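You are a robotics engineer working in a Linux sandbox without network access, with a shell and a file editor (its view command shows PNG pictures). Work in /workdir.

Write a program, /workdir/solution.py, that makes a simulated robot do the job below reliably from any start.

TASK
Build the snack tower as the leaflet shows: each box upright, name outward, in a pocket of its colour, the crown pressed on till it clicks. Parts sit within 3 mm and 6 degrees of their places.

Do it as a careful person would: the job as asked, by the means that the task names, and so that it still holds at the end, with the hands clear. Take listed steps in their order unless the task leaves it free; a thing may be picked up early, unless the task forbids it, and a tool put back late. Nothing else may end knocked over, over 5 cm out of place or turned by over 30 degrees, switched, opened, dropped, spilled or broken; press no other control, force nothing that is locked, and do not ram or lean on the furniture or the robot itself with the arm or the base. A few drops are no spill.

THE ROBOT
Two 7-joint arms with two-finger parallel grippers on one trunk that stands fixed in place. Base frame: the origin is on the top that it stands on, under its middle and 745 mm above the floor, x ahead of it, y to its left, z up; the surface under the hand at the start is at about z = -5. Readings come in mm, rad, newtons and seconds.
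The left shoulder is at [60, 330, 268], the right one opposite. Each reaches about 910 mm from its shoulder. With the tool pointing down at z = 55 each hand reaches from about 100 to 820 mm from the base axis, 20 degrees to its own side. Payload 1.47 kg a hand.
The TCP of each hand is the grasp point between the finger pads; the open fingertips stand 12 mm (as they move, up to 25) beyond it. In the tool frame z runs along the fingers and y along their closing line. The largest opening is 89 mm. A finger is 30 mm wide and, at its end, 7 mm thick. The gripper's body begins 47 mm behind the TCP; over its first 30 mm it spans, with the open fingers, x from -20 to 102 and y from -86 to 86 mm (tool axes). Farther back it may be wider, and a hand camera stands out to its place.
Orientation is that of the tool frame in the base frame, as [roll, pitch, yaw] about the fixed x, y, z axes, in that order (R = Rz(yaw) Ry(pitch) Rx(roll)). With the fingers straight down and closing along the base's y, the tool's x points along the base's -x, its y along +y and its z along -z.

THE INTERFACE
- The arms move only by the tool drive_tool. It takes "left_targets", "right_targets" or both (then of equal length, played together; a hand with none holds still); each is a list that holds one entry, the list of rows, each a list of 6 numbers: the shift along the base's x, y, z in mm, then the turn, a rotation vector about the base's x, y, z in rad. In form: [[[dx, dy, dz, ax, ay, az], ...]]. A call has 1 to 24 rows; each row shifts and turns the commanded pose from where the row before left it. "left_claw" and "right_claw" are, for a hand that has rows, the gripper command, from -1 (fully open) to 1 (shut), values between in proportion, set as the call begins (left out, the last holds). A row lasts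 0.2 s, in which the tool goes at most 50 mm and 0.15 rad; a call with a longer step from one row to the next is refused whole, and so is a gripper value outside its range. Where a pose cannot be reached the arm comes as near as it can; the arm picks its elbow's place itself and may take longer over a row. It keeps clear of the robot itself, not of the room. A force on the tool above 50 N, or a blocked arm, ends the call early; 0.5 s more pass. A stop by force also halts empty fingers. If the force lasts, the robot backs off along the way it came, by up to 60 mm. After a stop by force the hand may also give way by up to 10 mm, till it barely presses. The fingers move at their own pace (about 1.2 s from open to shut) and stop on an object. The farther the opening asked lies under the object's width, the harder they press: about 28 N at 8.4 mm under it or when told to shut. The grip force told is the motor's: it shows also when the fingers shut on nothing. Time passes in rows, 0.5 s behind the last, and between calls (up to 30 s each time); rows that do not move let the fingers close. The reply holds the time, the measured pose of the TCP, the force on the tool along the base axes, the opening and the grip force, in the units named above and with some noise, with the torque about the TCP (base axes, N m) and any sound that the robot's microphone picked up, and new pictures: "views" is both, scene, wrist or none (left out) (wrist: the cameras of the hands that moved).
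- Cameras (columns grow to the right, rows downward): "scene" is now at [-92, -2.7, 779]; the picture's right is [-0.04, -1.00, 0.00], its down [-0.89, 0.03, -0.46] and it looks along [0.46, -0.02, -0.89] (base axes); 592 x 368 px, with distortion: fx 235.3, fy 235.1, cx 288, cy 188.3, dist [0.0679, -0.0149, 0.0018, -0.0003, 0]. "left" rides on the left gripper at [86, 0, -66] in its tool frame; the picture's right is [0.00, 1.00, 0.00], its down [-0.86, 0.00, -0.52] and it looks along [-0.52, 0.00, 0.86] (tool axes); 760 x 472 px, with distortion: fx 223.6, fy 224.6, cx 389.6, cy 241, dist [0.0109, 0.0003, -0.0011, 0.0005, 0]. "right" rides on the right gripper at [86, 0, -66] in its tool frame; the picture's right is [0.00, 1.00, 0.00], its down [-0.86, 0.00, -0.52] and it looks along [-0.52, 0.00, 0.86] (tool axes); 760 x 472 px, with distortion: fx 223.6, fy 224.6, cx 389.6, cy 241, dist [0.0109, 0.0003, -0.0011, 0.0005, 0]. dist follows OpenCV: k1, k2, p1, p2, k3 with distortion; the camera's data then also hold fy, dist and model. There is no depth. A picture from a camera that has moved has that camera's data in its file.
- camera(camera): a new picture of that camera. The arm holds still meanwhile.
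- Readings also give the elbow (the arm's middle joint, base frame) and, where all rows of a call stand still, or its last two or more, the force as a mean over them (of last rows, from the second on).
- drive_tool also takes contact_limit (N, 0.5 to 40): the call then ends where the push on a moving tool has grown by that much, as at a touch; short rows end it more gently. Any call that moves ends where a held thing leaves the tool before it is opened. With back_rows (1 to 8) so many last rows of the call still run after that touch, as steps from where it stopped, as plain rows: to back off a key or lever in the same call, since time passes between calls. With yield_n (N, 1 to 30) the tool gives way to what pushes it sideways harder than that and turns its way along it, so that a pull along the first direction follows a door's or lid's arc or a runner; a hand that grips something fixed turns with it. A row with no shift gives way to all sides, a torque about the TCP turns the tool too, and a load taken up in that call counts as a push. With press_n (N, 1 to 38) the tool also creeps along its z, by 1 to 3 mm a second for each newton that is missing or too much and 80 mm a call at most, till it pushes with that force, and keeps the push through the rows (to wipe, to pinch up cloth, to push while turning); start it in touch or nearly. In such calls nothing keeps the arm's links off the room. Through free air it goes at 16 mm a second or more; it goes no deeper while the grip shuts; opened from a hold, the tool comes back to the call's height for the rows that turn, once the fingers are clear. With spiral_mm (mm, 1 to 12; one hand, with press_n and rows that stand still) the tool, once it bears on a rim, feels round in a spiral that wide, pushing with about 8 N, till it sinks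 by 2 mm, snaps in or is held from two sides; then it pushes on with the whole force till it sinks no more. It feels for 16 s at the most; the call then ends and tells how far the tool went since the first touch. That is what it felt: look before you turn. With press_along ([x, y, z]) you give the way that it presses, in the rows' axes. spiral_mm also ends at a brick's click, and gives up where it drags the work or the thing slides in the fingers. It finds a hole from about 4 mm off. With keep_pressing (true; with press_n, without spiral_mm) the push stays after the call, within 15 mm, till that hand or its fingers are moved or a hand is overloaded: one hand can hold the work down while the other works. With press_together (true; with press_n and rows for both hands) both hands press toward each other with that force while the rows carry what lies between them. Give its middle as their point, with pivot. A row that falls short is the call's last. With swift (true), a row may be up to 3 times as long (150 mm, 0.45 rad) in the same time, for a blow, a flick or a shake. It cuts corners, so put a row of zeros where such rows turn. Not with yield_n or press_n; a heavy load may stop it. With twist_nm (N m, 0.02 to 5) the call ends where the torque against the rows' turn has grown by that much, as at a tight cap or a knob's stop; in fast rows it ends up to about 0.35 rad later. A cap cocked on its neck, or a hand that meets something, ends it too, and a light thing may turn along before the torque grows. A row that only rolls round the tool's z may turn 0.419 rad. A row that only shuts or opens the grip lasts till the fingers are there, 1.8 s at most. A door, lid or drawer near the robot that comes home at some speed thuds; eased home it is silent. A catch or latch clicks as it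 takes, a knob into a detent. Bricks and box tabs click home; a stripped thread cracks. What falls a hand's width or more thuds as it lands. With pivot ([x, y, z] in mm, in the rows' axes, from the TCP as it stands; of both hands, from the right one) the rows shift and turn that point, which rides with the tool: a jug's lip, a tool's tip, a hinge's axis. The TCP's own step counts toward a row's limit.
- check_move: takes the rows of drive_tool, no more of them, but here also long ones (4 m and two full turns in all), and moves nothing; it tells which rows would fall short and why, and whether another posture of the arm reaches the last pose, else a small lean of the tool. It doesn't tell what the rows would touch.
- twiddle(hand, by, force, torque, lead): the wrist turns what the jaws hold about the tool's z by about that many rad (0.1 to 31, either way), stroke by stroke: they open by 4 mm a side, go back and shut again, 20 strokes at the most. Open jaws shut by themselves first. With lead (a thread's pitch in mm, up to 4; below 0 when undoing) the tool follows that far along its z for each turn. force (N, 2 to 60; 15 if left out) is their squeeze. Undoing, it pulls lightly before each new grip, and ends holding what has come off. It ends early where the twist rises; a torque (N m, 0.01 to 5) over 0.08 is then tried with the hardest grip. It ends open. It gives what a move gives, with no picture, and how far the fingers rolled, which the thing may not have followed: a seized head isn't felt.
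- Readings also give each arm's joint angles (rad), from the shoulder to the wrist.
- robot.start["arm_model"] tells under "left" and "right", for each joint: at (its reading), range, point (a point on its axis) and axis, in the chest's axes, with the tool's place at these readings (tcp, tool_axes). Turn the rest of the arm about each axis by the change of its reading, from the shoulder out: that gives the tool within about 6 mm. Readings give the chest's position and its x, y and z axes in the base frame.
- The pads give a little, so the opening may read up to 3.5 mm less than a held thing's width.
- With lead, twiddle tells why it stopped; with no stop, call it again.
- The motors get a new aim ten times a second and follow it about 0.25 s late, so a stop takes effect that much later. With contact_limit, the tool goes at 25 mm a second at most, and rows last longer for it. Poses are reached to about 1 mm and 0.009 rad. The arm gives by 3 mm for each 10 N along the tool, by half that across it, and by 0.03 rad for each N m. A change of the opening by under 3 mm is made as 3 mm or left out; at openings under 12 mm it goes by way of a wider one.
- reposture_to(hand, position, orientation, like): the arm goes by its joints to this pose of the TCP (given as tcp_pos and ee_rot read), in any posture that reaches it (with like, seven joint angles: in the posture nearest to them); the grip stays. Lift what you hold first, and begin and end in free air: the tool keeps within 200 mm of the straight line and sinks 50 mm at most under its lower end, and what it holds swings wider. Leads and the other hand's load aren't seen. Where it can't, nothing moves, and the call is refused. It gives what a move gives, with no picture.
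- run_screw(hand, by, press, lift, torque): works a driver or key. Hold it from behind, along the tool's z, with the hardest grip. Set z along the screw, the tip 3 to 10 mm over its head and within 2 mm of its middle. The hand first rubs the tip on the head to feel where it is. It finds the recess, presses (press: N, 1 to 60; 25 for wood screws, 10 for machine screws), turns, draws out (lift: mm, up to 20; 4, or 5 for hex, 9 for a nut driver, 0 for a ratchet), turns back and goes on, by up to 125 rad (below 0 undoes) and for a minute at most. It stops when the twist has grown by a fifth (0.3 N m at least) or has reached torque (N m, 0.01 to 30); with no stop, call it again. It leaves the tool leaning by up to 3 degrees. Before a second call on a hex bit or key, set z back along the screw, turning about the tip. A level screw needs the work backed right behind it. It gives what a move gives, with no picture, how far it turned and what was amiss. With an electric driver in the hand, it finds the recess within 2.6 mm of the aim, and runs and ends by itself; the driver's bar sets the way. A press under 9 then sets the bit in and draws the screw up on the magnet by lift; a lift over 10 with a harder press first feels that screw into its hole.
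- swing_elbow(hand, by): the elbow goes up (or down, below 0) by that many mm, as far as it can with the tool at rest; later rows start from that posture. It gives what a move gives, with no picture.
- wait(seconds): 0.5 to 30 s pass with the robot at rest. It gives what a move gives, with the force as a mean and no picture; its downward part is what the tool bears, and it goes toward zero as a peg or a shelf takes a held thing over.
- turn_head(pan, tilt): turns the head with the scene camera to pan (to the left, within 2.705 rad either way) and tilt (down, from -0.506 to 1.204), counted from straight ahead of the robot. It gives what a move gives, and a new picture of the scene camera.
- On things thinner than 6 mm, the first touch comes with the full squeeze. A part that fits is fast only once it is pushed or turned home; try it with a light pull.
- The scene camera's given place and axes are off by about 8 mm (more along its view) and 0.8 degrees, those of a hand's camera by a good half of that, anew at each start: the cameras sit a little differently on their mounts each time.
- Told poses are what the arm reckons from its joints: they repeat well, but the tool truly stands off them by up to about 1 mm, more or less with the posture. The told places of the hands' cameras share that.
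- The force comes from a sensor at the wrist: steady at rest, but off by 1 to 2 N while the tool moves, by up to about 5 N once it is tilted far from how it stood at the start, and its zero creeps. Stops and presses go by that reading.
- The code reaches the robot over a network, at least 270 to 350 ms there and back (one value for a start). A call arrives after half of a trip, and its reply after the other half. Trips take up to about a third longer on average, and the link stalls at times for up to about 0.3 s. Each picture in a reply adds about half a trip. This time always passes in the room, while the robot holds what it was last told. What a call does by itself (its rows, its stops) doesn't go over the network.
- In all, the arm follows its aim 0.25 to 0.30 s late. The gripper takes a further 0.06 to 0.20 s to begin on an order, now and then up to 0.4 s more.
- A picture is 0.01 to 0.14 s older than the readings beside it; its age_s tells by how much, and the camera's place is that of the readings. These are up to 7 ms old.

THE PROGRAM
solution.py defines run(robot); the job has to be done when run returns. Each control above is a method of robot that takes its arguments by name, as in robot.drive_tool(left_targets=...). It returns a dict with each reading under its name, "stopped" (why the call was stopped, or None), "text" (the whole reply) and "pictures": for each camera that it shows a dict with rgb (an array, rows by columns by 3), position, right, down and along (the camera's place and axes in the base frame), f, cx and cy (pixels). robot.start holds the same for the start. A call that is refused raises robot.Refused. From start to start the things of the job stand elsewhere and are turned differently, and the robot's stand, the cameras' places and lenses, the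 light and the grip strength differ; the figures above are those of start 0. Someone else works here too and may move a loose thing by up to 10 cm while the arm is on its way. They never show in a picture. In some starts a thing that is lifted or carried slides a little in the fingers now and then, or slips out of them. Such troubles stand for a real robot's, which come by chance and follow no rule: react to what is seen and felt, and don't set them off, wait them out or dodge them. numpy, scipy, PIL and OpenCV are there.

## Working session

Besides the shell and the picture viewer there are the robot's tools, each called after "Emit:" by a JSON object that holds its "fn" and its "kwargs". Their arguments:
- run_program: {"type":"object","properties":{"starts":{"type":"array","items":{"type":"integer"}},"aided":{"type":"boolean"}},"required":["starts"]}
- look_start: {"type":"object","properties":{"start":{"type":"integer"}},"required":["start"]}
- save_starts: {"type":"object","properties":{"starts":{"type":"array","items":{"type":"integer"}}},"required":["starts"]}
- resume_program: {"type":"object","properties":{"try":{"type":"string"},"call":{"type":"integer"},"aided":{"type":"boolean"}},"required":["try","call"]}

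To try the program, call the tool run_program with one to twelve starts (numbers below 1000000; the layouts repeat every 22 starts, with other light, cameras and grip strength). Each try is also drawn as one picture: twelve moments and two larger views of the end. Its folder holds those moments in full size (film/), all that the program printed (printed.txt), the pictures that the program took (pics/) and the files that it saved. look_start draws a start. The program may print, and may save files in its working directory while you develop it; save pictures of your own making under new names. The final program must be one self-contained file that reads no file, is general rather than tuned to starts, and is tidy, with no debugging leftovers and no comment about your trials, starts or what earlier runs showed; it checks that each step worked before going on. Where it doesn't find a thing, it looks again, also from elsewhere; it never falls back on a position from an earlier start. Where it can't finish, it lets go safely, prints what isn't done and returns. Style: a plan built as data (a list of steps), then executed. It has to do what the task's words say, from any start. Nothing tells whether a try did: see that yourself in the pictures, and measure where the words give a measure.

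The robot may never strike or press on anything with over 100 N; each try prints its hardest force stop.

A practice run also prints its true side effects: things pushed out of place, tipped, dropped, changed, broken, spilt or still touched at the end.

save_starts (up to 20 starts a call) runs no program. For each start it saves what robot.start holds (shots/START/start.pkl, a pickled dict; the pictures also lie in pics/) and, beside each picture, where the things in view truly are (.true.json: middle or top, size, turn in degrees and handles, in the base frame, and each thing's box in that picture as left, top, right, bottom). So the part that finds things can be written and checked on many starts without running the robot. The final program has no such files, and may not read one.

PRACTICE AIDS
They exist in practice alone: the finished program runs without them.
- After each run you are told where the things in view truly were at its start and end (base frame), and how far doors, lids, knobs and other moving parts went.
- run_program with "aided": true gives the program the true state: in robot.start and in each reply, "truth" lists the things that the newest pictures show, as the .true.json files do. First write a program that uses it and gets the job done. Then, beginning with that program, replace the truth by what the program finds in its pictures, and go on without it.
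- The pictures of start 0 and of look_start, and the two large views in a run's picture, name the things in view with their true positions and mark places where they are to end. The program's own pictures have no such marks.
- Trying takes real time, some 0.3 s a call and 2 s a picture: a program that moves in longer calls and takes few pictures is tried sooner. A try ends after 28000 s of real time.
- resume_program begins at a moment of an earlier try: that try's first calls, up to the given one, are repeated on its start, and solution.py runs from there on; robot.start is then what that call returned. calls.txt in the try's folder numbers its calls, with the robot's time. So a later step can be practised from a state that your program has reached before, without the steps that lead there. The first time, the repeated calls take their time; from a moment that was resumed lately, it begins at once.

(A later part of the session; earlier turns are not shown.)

```bash
cd /workdir; cat src/25_kinematics.py src/30_views.py src/35_calib.py src/48_stereo.py
```

```text
# ---------------------------------------------------------------- the robot's build

SIDES = ("left", "right")
SHOULDERS = {"left": np.array([60.0, 330, 268]), "right": np.array([60.0, -330, 268])}
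SIGNS = {"left": np.array([-1, 1, -1, 1, -1, 1, -1]), "right": np.ones(7)}
UPPER_ARM, FOREARM, WRIST = np.array([[52.5, 0, 293], [-77.5, 0, 342.5], [-76, 0, 246.8]])
JOINT_RANGE = np.array([[-2.9, -1.95, -2.9, 0.55, -2.9, -1.55, -2.9],
                        [2.9, 2.0, 2.9, 3.08, 2.9, 3.0, 2.9]])
DOWN = turn(1, np.pi)


def arm_at(side, joints):
    """The tool's pose and the balls (x, y, z, radius) that fill the arm, for joint angles."""
    q = np.moveaxis(joints * SIGNS[side], -1, 0)
    shoulder = frame(SHOULDERS[side], turn(2, q[0]) @ turn(1, q[1]))
    upper = shoulder @ spin(q[2])
    fore = upper @ frame(UPPER_ARM, turn(1, q[3]))
    wrist = fore @ frame(FOREARM, turn(2, q[4]) @ turn(1, q[5]))
    centres = np.concatenate([
        carried(shoulder, [(0, 65 * SIGNS[side][0], 0), (0, 35 * SIGNS[side][0], 75)]),
        carried(upper, [(0, 0, 150), (20, 0, 225), UPPER_ARM]),
        carried(fore, [(-65, 0, 60), (-77, 0, 130), (-77, 0, 200), (-77, 0, 270), FOREARM]),
        carried(wrist, [(-76, 0, 0), (-76, 0, 55)])], -2)
    radii = np.broadcast_to([75, 70, 65, 70, 75, 65, 55, 58, 58, 62, 48, 42], centres.shape[:-1])
    return wrist @ frame(WRIST, turn(2, q[6] - np.pi)), np.append(centres, radii[..., None], -1)


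def postures_for(side, tool, q7):
    """The joint angles that give a tool pose, for each angle of the last joint that allows it."""
    wrist = tool[:3, :3] @ turn(2, np.pi - q7)
    span = tool[:3, 3] - wrist @ WRIST - SHOULDERS[side]
    a, b = length(UPPER_ARM), length(FOREARM)
    bend = np.arctan2(UPPER_ARM[0], UPPER_ARM[2]) - np.arctan2(FOREARM[0], FOREARM[2])
    with np.errstate(invalid="ignore", divide="ignore"):
        q4 = np.arccos((length(span) ** 2 - a * a - b * b) / (2 * a * b)) + bend
        in_fore, in_wrist = turn(1, -q4) @ UPPER_ARM + FOREARM, np.einsum("nji,nj->ni", wrist, span)
        q5 = np.arcsin(-in_wrist[:, 1] / in_fore[:, 0])
        q6 = (np.arctan2(in_fore[:, 0] * np.cos(q5), in_fore[:, 2])
              - np.arctan2(in_wrist[:, 0], in_wrist[:, 2]) + np.pi) % (2 * np.pi) - np.pi
        upper = wrist @ turn(1, -q6) @ turn(2, -q5) @ turn(1, -q4)
        q = np.concatenate([np.c_[np.arctan2(sign * upper[:, 1, 2], sign * upper[:, 0, 2]),
                                  sign * np.arccos(upper[:, 2, 2]),
                                  np.arctan2(sign * upper[:, 2, 1], -sign * upper[:, 2, 0]),
                                  q4, q5, q6, q7] for sign in (1, -1)])
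        return q[((q > JOINT_RANGE[0]) & (q < JOINT_RANGE[1])).all(1)] * SIGNS[side]


def strain(postures):
    """How awkward postures are: elbow or wrist turned aside, joints near their ends."""
    slack = np.minimum(postures - JOINT_RANGE[0], JOINT_RANGE[1] - postures).min(-1)
    return postures[..., 2] ** 2 + 2 * postures[..., 4] ** 2 + 20 * (0.25 - slack).clip(0)


def joints_for(side, tool, near=None):
    """Joint angles for a tool pose: elbow up, or nearest to those given; None if out of reach."""
    best, spans = (np.zeros(7), (2.89, 0.03)) if near is None else (near, (0.7, 0.01))
    for span in spans:
        q = postures_for(side, tool, best[6] * SIGNS[side][6] + np.linspace(-span, span, 161))
        if not len(q):
            return None
        best = q[np.argmin(strain(q) if near is None else length(q - near))]
    return best


@lru_cache(maxsize=None)
def hand_balls(gap):
    """Balls (x, y, z, radius) that fill the hand at an opening, in the tool's frame."""
    tip, half = tip_reach(gap), gap / 2
    joint = np.array([0, half + 12, tip - 47])
    knuckle = np.array([0, np.interp(gap, (0, 45, 89), (44, 65, 79)),
                        np.interp(gap, (0, 45, 89), (-43, -51, -68))])
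    jaw = [(lattice((-11.5, -4, 4, 11.5), [half + 3.5], [tip - 3.5]), 3.7),
           (lattice((-9, 0, 9), [half + 6.5], tip - np.array([15, 24, 33, 42])), 6.7),
           (joint + np.linspace(0, 1, 5)[:, None] * (knuckle - joint), 9.5)]
    parts = jaw + [(centres * (1, -1, 1), radius) for centres, radius in jaw] + [
        (lattice((-12, 10), (-41, -20, 0, 20, 41), [-59]), 13),
        (lattice([0], (-24, 0, 24), (-82, -110)), 31), (lattice([0], (-14, 14), (-138, -165)), 40),
        (np.array([(-40, 0, -90), (-40, 0, -108)]), 21), (np.array([(88, 0, -80)]), 24),
        (np.array([(60, 0, -102)]), 12)]
    return np.concatenate([np.c_[centres, np.full(len(centres), radius)] for centres, radius in parts])


def carried_balls(pose, balls):
    centres = carried(pose, balls[:, :3])
    return np.append(centres, np.broadcast_to(balls[:, 3:], centres.shape[:-1] + (1,)), -1)


def robot_balls(side, joints):
    """Balls that fill an arm and its open hand."""
    tool, balls = arm_at(side, joints)
    return np.r_[balls, carried_balls(tool, lattice((-20, 60), (-45, 45), (-90, -15), [50]))]


def gap_between(balls, others):
    balls = balls.reshape(-1, 1, 4)
    return (length(balls[..., :3] - others[:, :3]) - balls[..., 3] - others[:, 3]).min()


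def trunk_points():
    """Points on the parts of the robot that never move: the arms' columns and the head's stand."""
    column, stand = Shape(pitch=6), Shape(pitch=6)
    column.lathe([(64, 0), (66, 50), (66, 320)], ANY)
    stand.lathe([(52, 0), (52, 90)], ANY)
    stand.block((-113, -33, 84), (75, 33, 105), ANY)
    stand.block((-38, -14, 105), (22, 14, 800), ANY)
    points = stand.patches[:, :3] - 0.17 * np.maximum(stand.patches[:, 2:3] - 108, 0) * X
    return np.concatenate([points] + [column.patches[:, :3] + shoulder * (1, 1, 0)
                                      for shoulder in SHOULDERS.values()])


TRUNK = cKDTree(trunk_points())
TRUNK_BALLS = np.r_[lattice([60], (-330, 330), np.arange(0, 290, 40), [52]),
                    lattice([0], [0], (20, 60), [48]), lattice((-80, -30, 10, 50), [0], [95], [32]),
                    [(10 - 0.17 * z, 0, z, 26) for z in range(130, 500, 35)]]


# ---------------------------------------------------------------- pictures

HUES = {WOOD: (24, 45, 0.18), YELLOW: (45, 85, 0.22), GREEN: (85, 175, 0.07),
        LILAC: (245, 280, 0.1), VIOLET: (280, 306, 0.1), PINK: (325, 378, 0.085),
        MAGENTA: (306, 340, 0.19)}


class Lens:
    """What is learnt about one hand camera: how it sits on its mount and what white looks like."""

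    def __init__(self):
        self.error = np.zeros(6)
        self.mount = np.eye(4)
        self.white = np.ones(3, np.float32)

    def shift(self, step):
        self.error = self.error + step
        self.mount = nudged(np.eye(4), self.error)

    def balance(self, views):
        colours = np.concatenate([cv2.blur(view.rgb, (3, 3))[::4, ::4].reshape(-1, 3)
                                  for view in views]).astype(np.float32)
        colours = colours[(colours.max(1) < 248) & (colours.min(1) > 0.45 * np.percentile(colours, 90))]
        self.white = np.median(colours / colours[:, 1:2], 0)


class View:
    """One picture of a hand camera, with the hand and the arms as they stood."""

    def __init__(self, picture, lens, tool, gap, balls):
        axes = np.array([picture[name] for name in ("right", "down", "along")], float).T
        self.told = frame(picture["position"], Rotation.from_matrix(axes).as_matrix())
        self.focal = np.array([picture["f"], picture.get("fy", picture["f"])], float)
        self.centre = np.array([picture["cx"], picture["cy"]]) - 0.5
        self.distortion = np.array(picture.get("dist", np.zeros(5)), float)
        self.rgb = np.ascontiguousarray(picture["rgb"], np.uint8)
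        self.size = np.array(self.rgb.shape[1::-1])
        self.lens, self.tool, self.balls = lens, tool, balls
        self.gap, self.hand = gap, hand_shape(round(gap))

    @property
    def eye(self):
        return self.told @ self.lens.mount

    def project(self, points):
        """Pixels and depths of points."""
        eye = self.eye
        local = (points - eye[:3, 3]) @ eye[:3, :3]
        depth = np.maximum(local[..., 2], 1e-3)
        x, y = (local[..., 0] / depth).clip(-3, 3), (local[..., 1] / depth).clip(-3, 3)
        k1, k2, p1, p2, k3 = self.distortion
        square = np.minimum(x * x + y * y, 5)
        scale = 1 + square * (k1 + square * (k2 + square * k3)) + 2 * (p1 * y + p2 * x)
        bent = np.stack([x * scale + p2 * square, y * scale + p1 * square], -1)
        return bent * self.focal + self.centre, depth

    def shows(self, points, bodies):
        """Which points are in the picture and hidden by neither the robot nor the bodies."""
        pixels, _ = self.project(points)
        shown = ((pixels > 6) & (pixels < self.size - 7)).all(1)
        eye = self.eye[:3, 3]
        rays, centres = points - eye, self.balls[:, :3] - eye
        ahead = np.clip(unit(rays) @ centres.T, 0, length(rays)[:, None])
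        shown &= ((centres ** 2).sum(1) - 2 * ahead * (unit(rays) @ centres.T) + ahead ** 2
                  > self.balls[:, 3] ** 2).all(1)
        for shape, pose, grown in [(self.hand, self.tool, 0.7)] + bodies:
            if shown.any():
                back = inverse(pose)
                shown[shown] = ~shape.hides(carried(back, points[shown]), carried(back, eye), grown)
        return shown

    @cached_property
    def light(self):
        """The picture in proportion to the light, where a blurred edge keeps its place."""
        return self.rgb.astype(np.float32) ** 2 / 255

    @cached_property
    def labels(self):
        """The colour class of each pixel."""
        image = cv2.GaussianBlur(self.rgb.astype(np.float32), (0, 0), 0.8)
        burnt = image > 251
        image /= self.lens.white
        image = np.where(burnt, image.max(2, keepdims=True), image)
        red, green, blue = cv2.split(np.log(image + 8))
        chroma, hue = cv2.cartToPolar(red - (green + blue) / 2, 0.866 * (green - blue),
                                      angleInDegrees=True)
        labels = np.where(chroma < 0.16, PALE, OTHER).astype(np.uint8)
        for label, (first, last, least) in HUES.items():
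            labels[((hue - first) % 360 < last - first) & (chroma > least)] = label
        labels[burnt.any(2) & np.isin(labels, (PALE, OTHER, GREEN))] = GLARE
        columns, rows = self.size // 6
        pixels = lattice(spread(rows, 1), spread(columns, 1))[:, ::-1] * self.size
        rays = np.c_[(pixels - self.centre) / self.focal, np.ones(len(pixels))]
        sinking = np.maximum(-rotated(self.eye, rays)[:, 2], 0.3)
        shown = self.shows(carried(self.eye, rays * (0.8 * self.eye[2, 3] / sinking)[:, None]), [])
        return labels * cv2.resize(shown.reshape(rows, columns).astype(np.uint8), tuple(self.size))

    def read(self, image, points):
        """The values that an image of this view has at points."""
        pixels = (self.project(points)[0] + 0.5).astype(int).clip(0, self.size - 1)
        return image[pixels[..., 1], pixels[..., 0]]

    def blank(self, labels, shape, pose):
        """Marks as unseen the pixels whose colour the shape accounts for."""
        pixels, depth = self.project(carried(pose, shape.patches[:, :3]))
        inside = ((pixels > 0) & (pixels < self.size - 1)).all(1)
        for colour in set(shape.patches[inside, 6].astype(int)) - {PALE, LABEL, BARE, ANY}:
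            own = inside & (shape.patches[:, 6] == colour)
            brush = min(int((shape.pitch / 2 + 2) * self.focal[0] / depth[own].mean()), 20) + 2
            dots = np.rint(pixels[own]).astype(int)
            low, high = np.maximum(dots.min(0) - brush, 0), dots.max(0) + brush + 1
            window = labels[low[1]:high[1], low[0]:high[0]]
            cover = np.zeros_like(window)
            cover[tuple((dots - low).T[::-1])] = 1
            cover = cv2.dilate(cover, np.ones((2 * brush + 1,) * 2, np.uint8))
            window[(cover > 0) & (AGREEMENT[colour, window] > 0)] = UNSEEN


class EdgeSearch:
    """The steps in colour that lie across a shape's edges, near where a pose puts them."""

    def __init__(self, view, shape, pose, reach, bodies):
        eye = view.eye
        points = carried(pose, shape.edges[:, :3])
        ways, edge_on, averted = (rotated(pose, shape.edges[:, k:k + 3]) for k in (3, 6, 9))
        sight = unit(points - eye[:3, 3])
        keep = abs((sight * edge_on).sum(1)) <= 0.044 * length(np.cross(sight, ways))
        keep &= (abs((sight * ways).sum(1)) < 0.97) & ((sight * averted).sum(1) >= 0)
        keep[keep] = view.shows(points[keep], [(shape, pose, -0.2)] + bodies)
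        self.points, ways = points[keep], ways[keep]
        self.count = len(ways)
        if not self.count:
            return
        pixels, depth = view.project(self.points)
        motion = view.project(self.points[:, None] + 0.01 * np.eye(3))[0] - pixels[:, None]
        along = unit(np.einsum("ni,nij->nj", ways, motion))
        across = along[:, ::-1] * (-1, 1)
        self.slopes = 100 * np.einsum("nij,nj->ni", motion, across)
        self.half = int(np.clip(reach * view.focal[0] / np.median(depth), 2, 40) * 2) + 4
        offsets = np.arange(-self.half - 2, self.half + 3) / 2
        profile = 0
        for aside in (-1, 0, 1):
            track = (pixels + aside * along)[:, None] + offsets[:, None] * across[:, None]
            profile += cv2.remap(view.light, track.astype(np.float32), None, cv2.INTER_CUBIC,
                                 borderMode=cv2.BORDER_REPLICATE) / 3
        profile = cv2.GaussianBlur(profile, (7, 1), 1.1)
        change = length(profile[:, 2:] - profile[:, :-2])
        before, here, after = change[:, :-2], change[:, 1:-1], change[:, 2:]
        contrast = here / (2 * profile[:, 2:-2].mean(2) + 20)
        self.strength = (here > before) * (here >= after) * ((contrast - 0.02) / 0.06).clip(0, 1)
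        self.places = offsets[2:-2] + (after - before) / 4 / np.maximum(
            2 * here - before - after, 1e-3)
        self.pixels, self.across = pixels, across

    def jacobian(self, origin):
        """Pixels across each edge for a twist of the shape about the origin."""
        return np.c_[self.slopes, np.cross(self.points - origin, self.slopes)]

    def votes(self, shifts, blur):
        """How many edge points meet a step, for each row of shifts."""
        bell = np.exp(-0.5 * (np.arange(-12, 13) / 2 / blur) ** 2)
        wide = np.pad(self.strength, ((0, 0), (13, 13)))
        near = (np.lib.stride_tricks.sliding_window_view(wide, 25, 1) * bell).max(2)
        index = np.rint(2 * shifts + self.half + 1).clip(0, near.shape[1] - 1).astype(int)
        return near[np.arange(self.count), index].sum(-1)

    def nearest(self, shift, blur):
        """Place and weight of the likeliest step for each edge point after a shift."""
        weights = self.strength * np.exp(-0.5 * ((self.places - shift[:, None]) / blur) ** 2)
        best = np.arange(self.count), weights.argmax(1)
        return self.places[best], weights[best]


Fit = namedtuple("Fit", "pose support count")


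def settled(searches, slopes, step, earlier):
    """Refines a step, made after an earlier one, on the nearest edges; gives their sum and its support."""
    matrix = np.concatenate(slopes)
    for blur in (1.5, 1.2, 1, 0.8, 0.8):
        places, weights = np.concatenate(
            [search.nearest(slope @ step, blur) for search, slope in zip(searches, slopes)], 1)
        weighted = matrix.T * weights
        step = np.linalg.solve(weighted @ matrix + np.eye(len(step)), weighted @ places - earlier)
    return earlier + step, weights.mean()


def fit_edges(views, shape, pose, freedom, bodies=()):
    """The pose that lays the shape's edges on those seen.

    The rows of freedom are the twists by which the pose may well be off.
    """
    freedom = freedom[length(freedom) > 0]
    corners = rotated(pose, shape.edges[::5, :3])[:, None]
    doubt = length(freedom[:, :3] + np.cross(freedom[:, 3:], corners)).max()
    total, support, count = np.zeros(len(freedom)), 0.0, 0
    for reach, scales in ((2.5 * doubt, (1, 0.6, 0.3, 0.15)), (2, ())):
        now = nudged(pose, total @ freedom)
        searches = [EdgeSearch(view, shape, now, reach, list(bodies)) for view in views]
        searches = [search for search in searches if search.count]
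        count = sum(search.count for search in searches)
        if count < 8:
            return Fit(pose, 0.0, count)
        slopes = [search.jacobian(now[:3, 3]) @ freedom.T for search in searches]
        best = 0 * total[None]
        for scale in scales:
            tries = np.r_[best, CHANCE.normal(CHANCE.choice(best, 700), scale)]
            votes = sum(search.votes(tries @ slope.T, np.clip(scale * search.half / 16, 0.7, 3))
                        for search, slope in zip(searches, slopes))
            best = tries[np.argsort(0.006 * (tries ** 2).sum(1) - votes / count)[:8]]
        outcomes = [settled(searches, slopes, step, total) for step in {(0,) * len(total), tuple(best[0])}]
        total, support = max(outcomes, key=lambda outcome: outcome[1] - 0.006 * outcome[0] @ outcome[0])
    return Fit(nudged(pose, total @ freedom), support, count)


def loose(sideways, turning, upward=0.0, leaning=0.0):
    """The freedom of a thing that stands: mm sideways and upward, degrees otherwise."""
    return np.diag([sideways, sideways, upward, leaning * DEG, leaning * DEG, turning * DEG])


def free_about(pivot, shift, degrees):
    """The freedom of a thing that may lean any way about a point, given from its origin."""
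    return np.r_[shift * np.eye(3, 6), degrees * DEG * np.c_[np.cross(pivot, np.eye(3)), np.eye(3)]]


def play_in_hand(tool, pose, swivel):
    """The freedom of a thing between the fingers, where it may also swivel by some degrees."""
    axes, lever = tool[:3, :3].T, pose[:3, 3] - carried(tool, 15 * Z)
    twists = np.r_[np.c_[axes, 0 * axes], np.c_[np.cross(axes, lever), axes] * DEG]
    return twists * np.array([1.2, 0.1 * swivel, 1.5, 0.3 * swivel, 3, swivel])[:, None]

Sighting = namedtuple("Sighting", "view index points pixels search weights")


def finger_view(views):
    """A view in the tool's frame in which all but the camera's own fingers is washed out."""
    view = copy(views[0])
    view.light = sum(each.light for each in views) / len(views)
    view.told = np.mean([inverse(each.tool) @ each.told for each in views], 0)
    view.tool, view.hand, view.balls = np.eye(4), Shape(), np.zeros((0, 4))
    return view


def sighting_of(view, index, shape, pose, freedom, bodies, trust):
    """Where one view shows a shape's edge points, or None; trust is in mm."""
    fit = fit_edges([view], shape, pose, freedom, bodies)
    search = EdgeSearch(view, shape, fit.pose, 1, bodies)
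    if fit.support < 0.5 or search.count < 30:
        return None
    places, weights = search.nearest(np.zeros(search.count), 0.8)
    weights /= (trust * (length(search.slopes) + 1)) ** 2 * np.sqrt(search.count)
    return Sighting(view, index, carried(inverse(fit.pose), search.points),
                    search.pixels + places[:, None] * search.across, search, weights)


def adjust(sightings, lenses, poses):
    """Sets the lenses' mounts, and returns the poses on the table, that suit all sightings.

    A sighting without an index is one of the camera's own fingers.
    """
    size = 6 * len(lenses) + 1 + 3 * len(poses)
    stiffness = np.full(size, 0.05)
    stiffness[:6 * len(lenses)] = np.tile([6, 6, 8, DEG, DEG, DEG], len(lenses)) ** -2
    for tolerance in (20, 8, 4, 2, 1.5, 1.5):
        matrix, pull = np.diag(stiffness), np.zeros(size)
        pull[:6 * len(lenses)] = -np.concatenate([lens.error for lens in lenses])
        pull *= stiffness
        for view, index, points, pixels, search, weights in sightings:
            pose, eye = view.tool if index is None else poses[index], view.eye
            misses = ((pixels - view.project(carried(pose, points))[0]) * search.across).sum(1)
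            rows, first = np.zeros((len(points), size)), 6 * lenses.index(view.lens)
            rows[:, first:first + 6] = -search.jacobian(eye[:3, 3]) @ np.kron(np.eye(2), eye[:3, :3])
            if index is not None:
                first = 6 * len(lenses) + 3 * index
                rows[:, [first, first + 1, first + 2, -1]] = (
                    search.jacobian(pose[:3, 3])[:, [0, 1, 5, 2]] * (1, 1, DEG, 1))
            weighted = rows.T * weights / (1 + (misses / tolerance) ** 2) ** 2
            matrix += weighted @ rows
            pull += weighted @ misses
        step = np.linalg.solve(matrix, pull)
        for lens, change in zip(lenses, step[:6 * len(lenses)].reshape(-1, 6)):
            lens.shift(change)
        poses = [nudged(pose, (x, y, step[-1], 0, 0, yaw * DEG))
                 for pose, (x, y, yaw) in zip(poses, step[6 * len(lenses):-1].reshape(-1, 3))]
    return poses


def stereo_points(first, second):
    """Points on the well textured surfaces that two views side by side both show."""
    way = second.eye[:3, 3] - first.eye[:3, 3]
    if length(way) < 20:
        return np.zeros((0, 3))
    down = unit(np.cross(first.eye[:3, 2], way))
    axes = np.array([unit(way), down, np.cross(unit(way), down)])
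    (width, height), focal, margin = first.size, first.focal[0], 96
    pixels = lattice(np.arange(height), np.arange(-margin, width))[:, ::-1] - first.centre
    rays = (np.c_[pixels / focal, np.ones(len(pixels))] @ axes).reshape(height, -1, 3)
    images, seen = [], []
    for view in (first, second):
        source = view.project(view.eye[:3, 3] + rays)[0].astype(np.float32)
        images.append(cv2.remap(cv2.GaussianBlur(view.rgb, (0, 0), 0.7), source, None, cv2.INTER_LINEAR))
        seen.append(cv2.remap(view.labels, source, None, cv2.INTER_NEAREST) != UNSEEN)
    matcher = cv2.StereoSGBM_create(0, margin, 5, P1=400, P2=1600, disp12MaxDiff=1,
                                    uniquenessRatio=20, speckleWindowSize=40, speckleRange=1)
    disparity = matcher.compute(*images) / 16
    texture = abs(cv2.Sobel(images[0], cv2.CV_32F, 1, 0)).max(2)
    good = (disparity > 9) & seen[0] & (texture > 60)
    return first.eye[:3, 3] + rays[good] * (focal * length(way) / disparity[good])[:, None]


def survey_points(views, table):
    """Points on all that stands about: raised ones that two pairs of views agree on, and
    flat ones where the table is covered by something coloured."""
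    clouds = [stereo_points(*pair) for pair in zip(views[::2], views[1::2])]
    clouds = [gridded(cloud[cloud[:, 2] > table + 35], 4) for cloud in clouds]
    raised = np.concatenate(clouds)
    raised = raised[sum(cKDTree(cloud).query(raised)[0] < 10 for cloud in clouds) >= 2]
    flat = lattice(np.arange(-100, 800, 8), np.arange(-800, 800, 8), [table + 10])
    labels = np.array([view.read(view.labels, flat) for view in views])
    coloured = (~np.isin(labels, (UNSEEN, PALE, GLARE))).sum(0)
    return np.r_[raised, flat[coloured > 0.7 * (labels != UNSEEN).sum(0) + 0.5]]


def solid_clutter(points, table):
    """The points that lie in large patches, drawn out into posts somewhat taller than they."""
    points = points[cKDTree(points).query(points, [6])[0][:, 0] < 14]
    cells = tuple((points[:, :2] / 14 + 100).astype(int).clip(0, 199).T)
    covered = np.zeros((200, 200), np.uint8)
    covered[cells] = 1
    _, patches, sizes, _ = cv2.connectedComponentsWithStats(covered)
    points = points[sizes[patches[cells], cv2.CC_STAT_AREA] > 22]
    posts = [np.c_[points[:, :2], table + share * (points[:, 2] - table)]
             for share in np.linspace(0.05, 1.25, 25)]
    return gridded(np.concatenate(posts), 10)
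```

```bash
cd /workdir; cp -r src /tmp/src_before_tidy; cp dev/sol.py /tmp/sol_before.py; awk 'length>100{print FILENAME":"FNR":"$0}' src/*.py | sed 's/src\///'
```

```text
20_shapes.py:26:        self.edges = np.r_[self.edges, np.hstack(np.broadcast_arrays(points, ways, edge_on, averted))]
20_shapes.py:139:        return np.any([shape.hides(carried(inverse(pose), points), carried(inverse(pose), eye), grown)
25_kinematics.py:81:    return np.concatenate([np.c_[centres, np.full(len(centres), radius)] for centres, radius in parts])
30_views.py:24:        colours = colours[(colours.max(1) < 248) & (colours.min(1) > 0.45 * np.percentile(colours, 90))]
30_views.py:179:    """Refines a step, made after an earlier one, on the nearest edges; gives their sum and its support."""
30_views.py:212:        outcomes = [settled(searches, slopes, step, total) for step in {(0,) * len(total), tuple(best[0])}]
30_views.py:213:        total, support = max(outcomes, key=lambda outcome: outcome[1] - 0.006 * outcome[0] @ outcome[0])
35_calib.py:42:            rows[:, first:first + 6] = -search.jacobian(eye[:3, 3]) @ np.kron(np.eye(2), eye[:3, :3])
37_colour.py:10:            (PALE, white, 0.1), (LABEL, white, 0.3), (LABEL, [WOOD, PINK, OTHER], 0.2), (GOLD, YELLOW, 1), (GOLD, [WOOD, GLARE], 0.1),
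37_colour.py:70:        spots = spots[np.argsort(-match.gain / (match.weight + 0.1 * match.weight.max() + 1e-9))[:kept]]
37_colour.py:88:    seen, middle, poses = [view.read(labels, cells) for view, labels in pictures], shape.points.mean(0), []
37_colour.py:93:            poses.extend(frame(CHANCE.choice(likely, 6000), Rotation.random(6000, CHANCE).as_matrix())
37_colour.py:99:    for kept, scales in ((10 * count, (1, 0.7, 0.5)), (2 * count, (0.5, 0.3, 0.2, 0.1)), (count, ())):
37_colour.py:101:        poses = np.array([fit_colours(pictures, shape, pose, free_about(rotated(pose, middle), 6, 14), scales)
40_kinds.py:10:SHIFTS = [(x, y, 0) for x, y in ((0, 0), (0, 0), (0, 1.3), (0, -1.3), (1.3, 0), (-1.3, 0), (1.5, 1.5),
40_kinds.py:33:    grips += [Grip(frame((aside, 0, height / 2), turn(0, np.pi / 2)) @ grip.tool, height, 8, 0, True)
40_kinds.py:55:    return [Grip(spin(heading) @ frame((0, -radius, height), turn(0, slant)) @ grip.tool, width, 8, slack, True)
40_kinds.py:88:                 nudges=SHIFTS, swivel=1.5, count=1, blur=(0, 0), play=loose(2, 4, 1.2), rests=((0, 0),),
40_kinds.py:93:        self.vague_turns, self.vague_headings = spin(np.radians(vague_turns)), spin(np.radians(vague_headings))
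40_kinds.py:125:         nudges=TWISTS, rests=[(0, 0), (0, 90)], vague_turns=range(0, 90, 15), vague_headings=(0, 180)),
40_kinds.py:129:         grips_at((0, 0, 18), ALL_ROUND, 38) + rough_grips(0, 15, (0, 30, 60, 90), 30, 12), sinks=11,
48_stereo.py:15:        images.append(cv2.remap(cv2.GaussianBlur(view.rgb, (0, 0), 0.7), source, None, cv2.INTER_LINEAR))
50_scene.py:120:        support = fit.support / thing.kind.usual_support if fit.count > 14 else 0.7 * (match.quality > 0.4)
50_scene.py:135:            if other.merit > finding.merit + 0.15 and other.support > finding.support and other.count > 14:
50_scene.py:162:                in_view = (view.read(view.labels, carried(thing.pose, thing.shape.points)) != UNSEEN).mean()
50_scene.py:197:                 and (under in (thing, thing.parent) or thing is under.parent and thing.name == "tier")]
50_scene.py:237:            poses = np.concatenate(middle @ thing.kind.vague_headings[:, None] @ inverse(middle) @ poses)
50_scene.py:251:            trials.append((tumbled_guesses(pictures, thing.shape, spots, count), loose(2, 4, 2, 4), 1.35))
50_scene.py:267:                if missing and all(length(middle - other) > 25 + 25 * may_have_fallen for other in taken):
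50_scene.py:331:            sightings = [sighting_of(view, index, thing.shape, thing.pose, loose(doubt, doubt, doubt),
50_scene.py:380:        """Notes the spots that are surely on the table: those well between the parts and the arms."""
60_planner.py:18:        self.trees = [cKDTree(np.vstack([scene.points(but), *scene.doubtful_points()])), TRUNK, scene.clutter]
60_planner.py:27:        return (self.canopy.query(np.maximum(balls[:, :3], (-np.inf, -np.inf, 250)))[0] - balls[:, 3]).min()
60_planner.py:62:        self.planner, self.space, self.thing, self.pose, self.seat = planner, space, thing, pose, seat
60_planner.py:78:        return rests[:1] if self.pose[2, 2] > 0.7 else [*rests[:3], self.thing.shape.resting(self.pose[:3, :3])]
60_planner.py:99:                        and self.space.room(swept(load, way)) > min(self.space.room(load), 4) - 1.5):
60_planner.py:139:        source = Site(self, Space(self.scene, [thing]), thing, pose, None, grips or thing.kind.grips)
60_planner.py:162:                    best, limit = Move(cost, side, source.grips[index], source, pick, goal, place), cost - 0.5
60_planner.py:197:                second = first and self.best_move([(site, goal) for goal in goals], limit - first.cost)
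60_planner.py:215:                stands = next(self.free_sites(source, self.sides_for(goals), point, source.rests[:1]), [])
60_planner.py:224:        others = cKDTree(np.r_[self.scene.points([base]), self.scene.clutter.data, TRUNK.data][:, :2])
60_planner.py:225:        gains = column_distance(spots).clip(max=222) - column_distance(base.pose[:3, 3]) - 0.3 * shifts
60_planner.py:272:        others = cKDTree(np.r_[self.scene.points([thing]), self.scene.clutter.data, TRUNK.data][:, :2])
70_arms.py:127:        """Takes a posture, in stages if the tool would swing wide; turns back if it meets something."""
80_builder.py:133:                raise (OutOfReach if again else Setback)(f"the {thing.name} stands otherwise than it did")
80_builder.py:349:            if is_near(frame(thing.pose[:3, 3] * (1, 1, 0) + goal.pose[2, 3] * Z, thing.pose[:3, :3]),
80_builder.py:369:                    if self.rig.clicked or arm.reading("ft_force")[2] - rest > 40 or length(drift) > 9:
```

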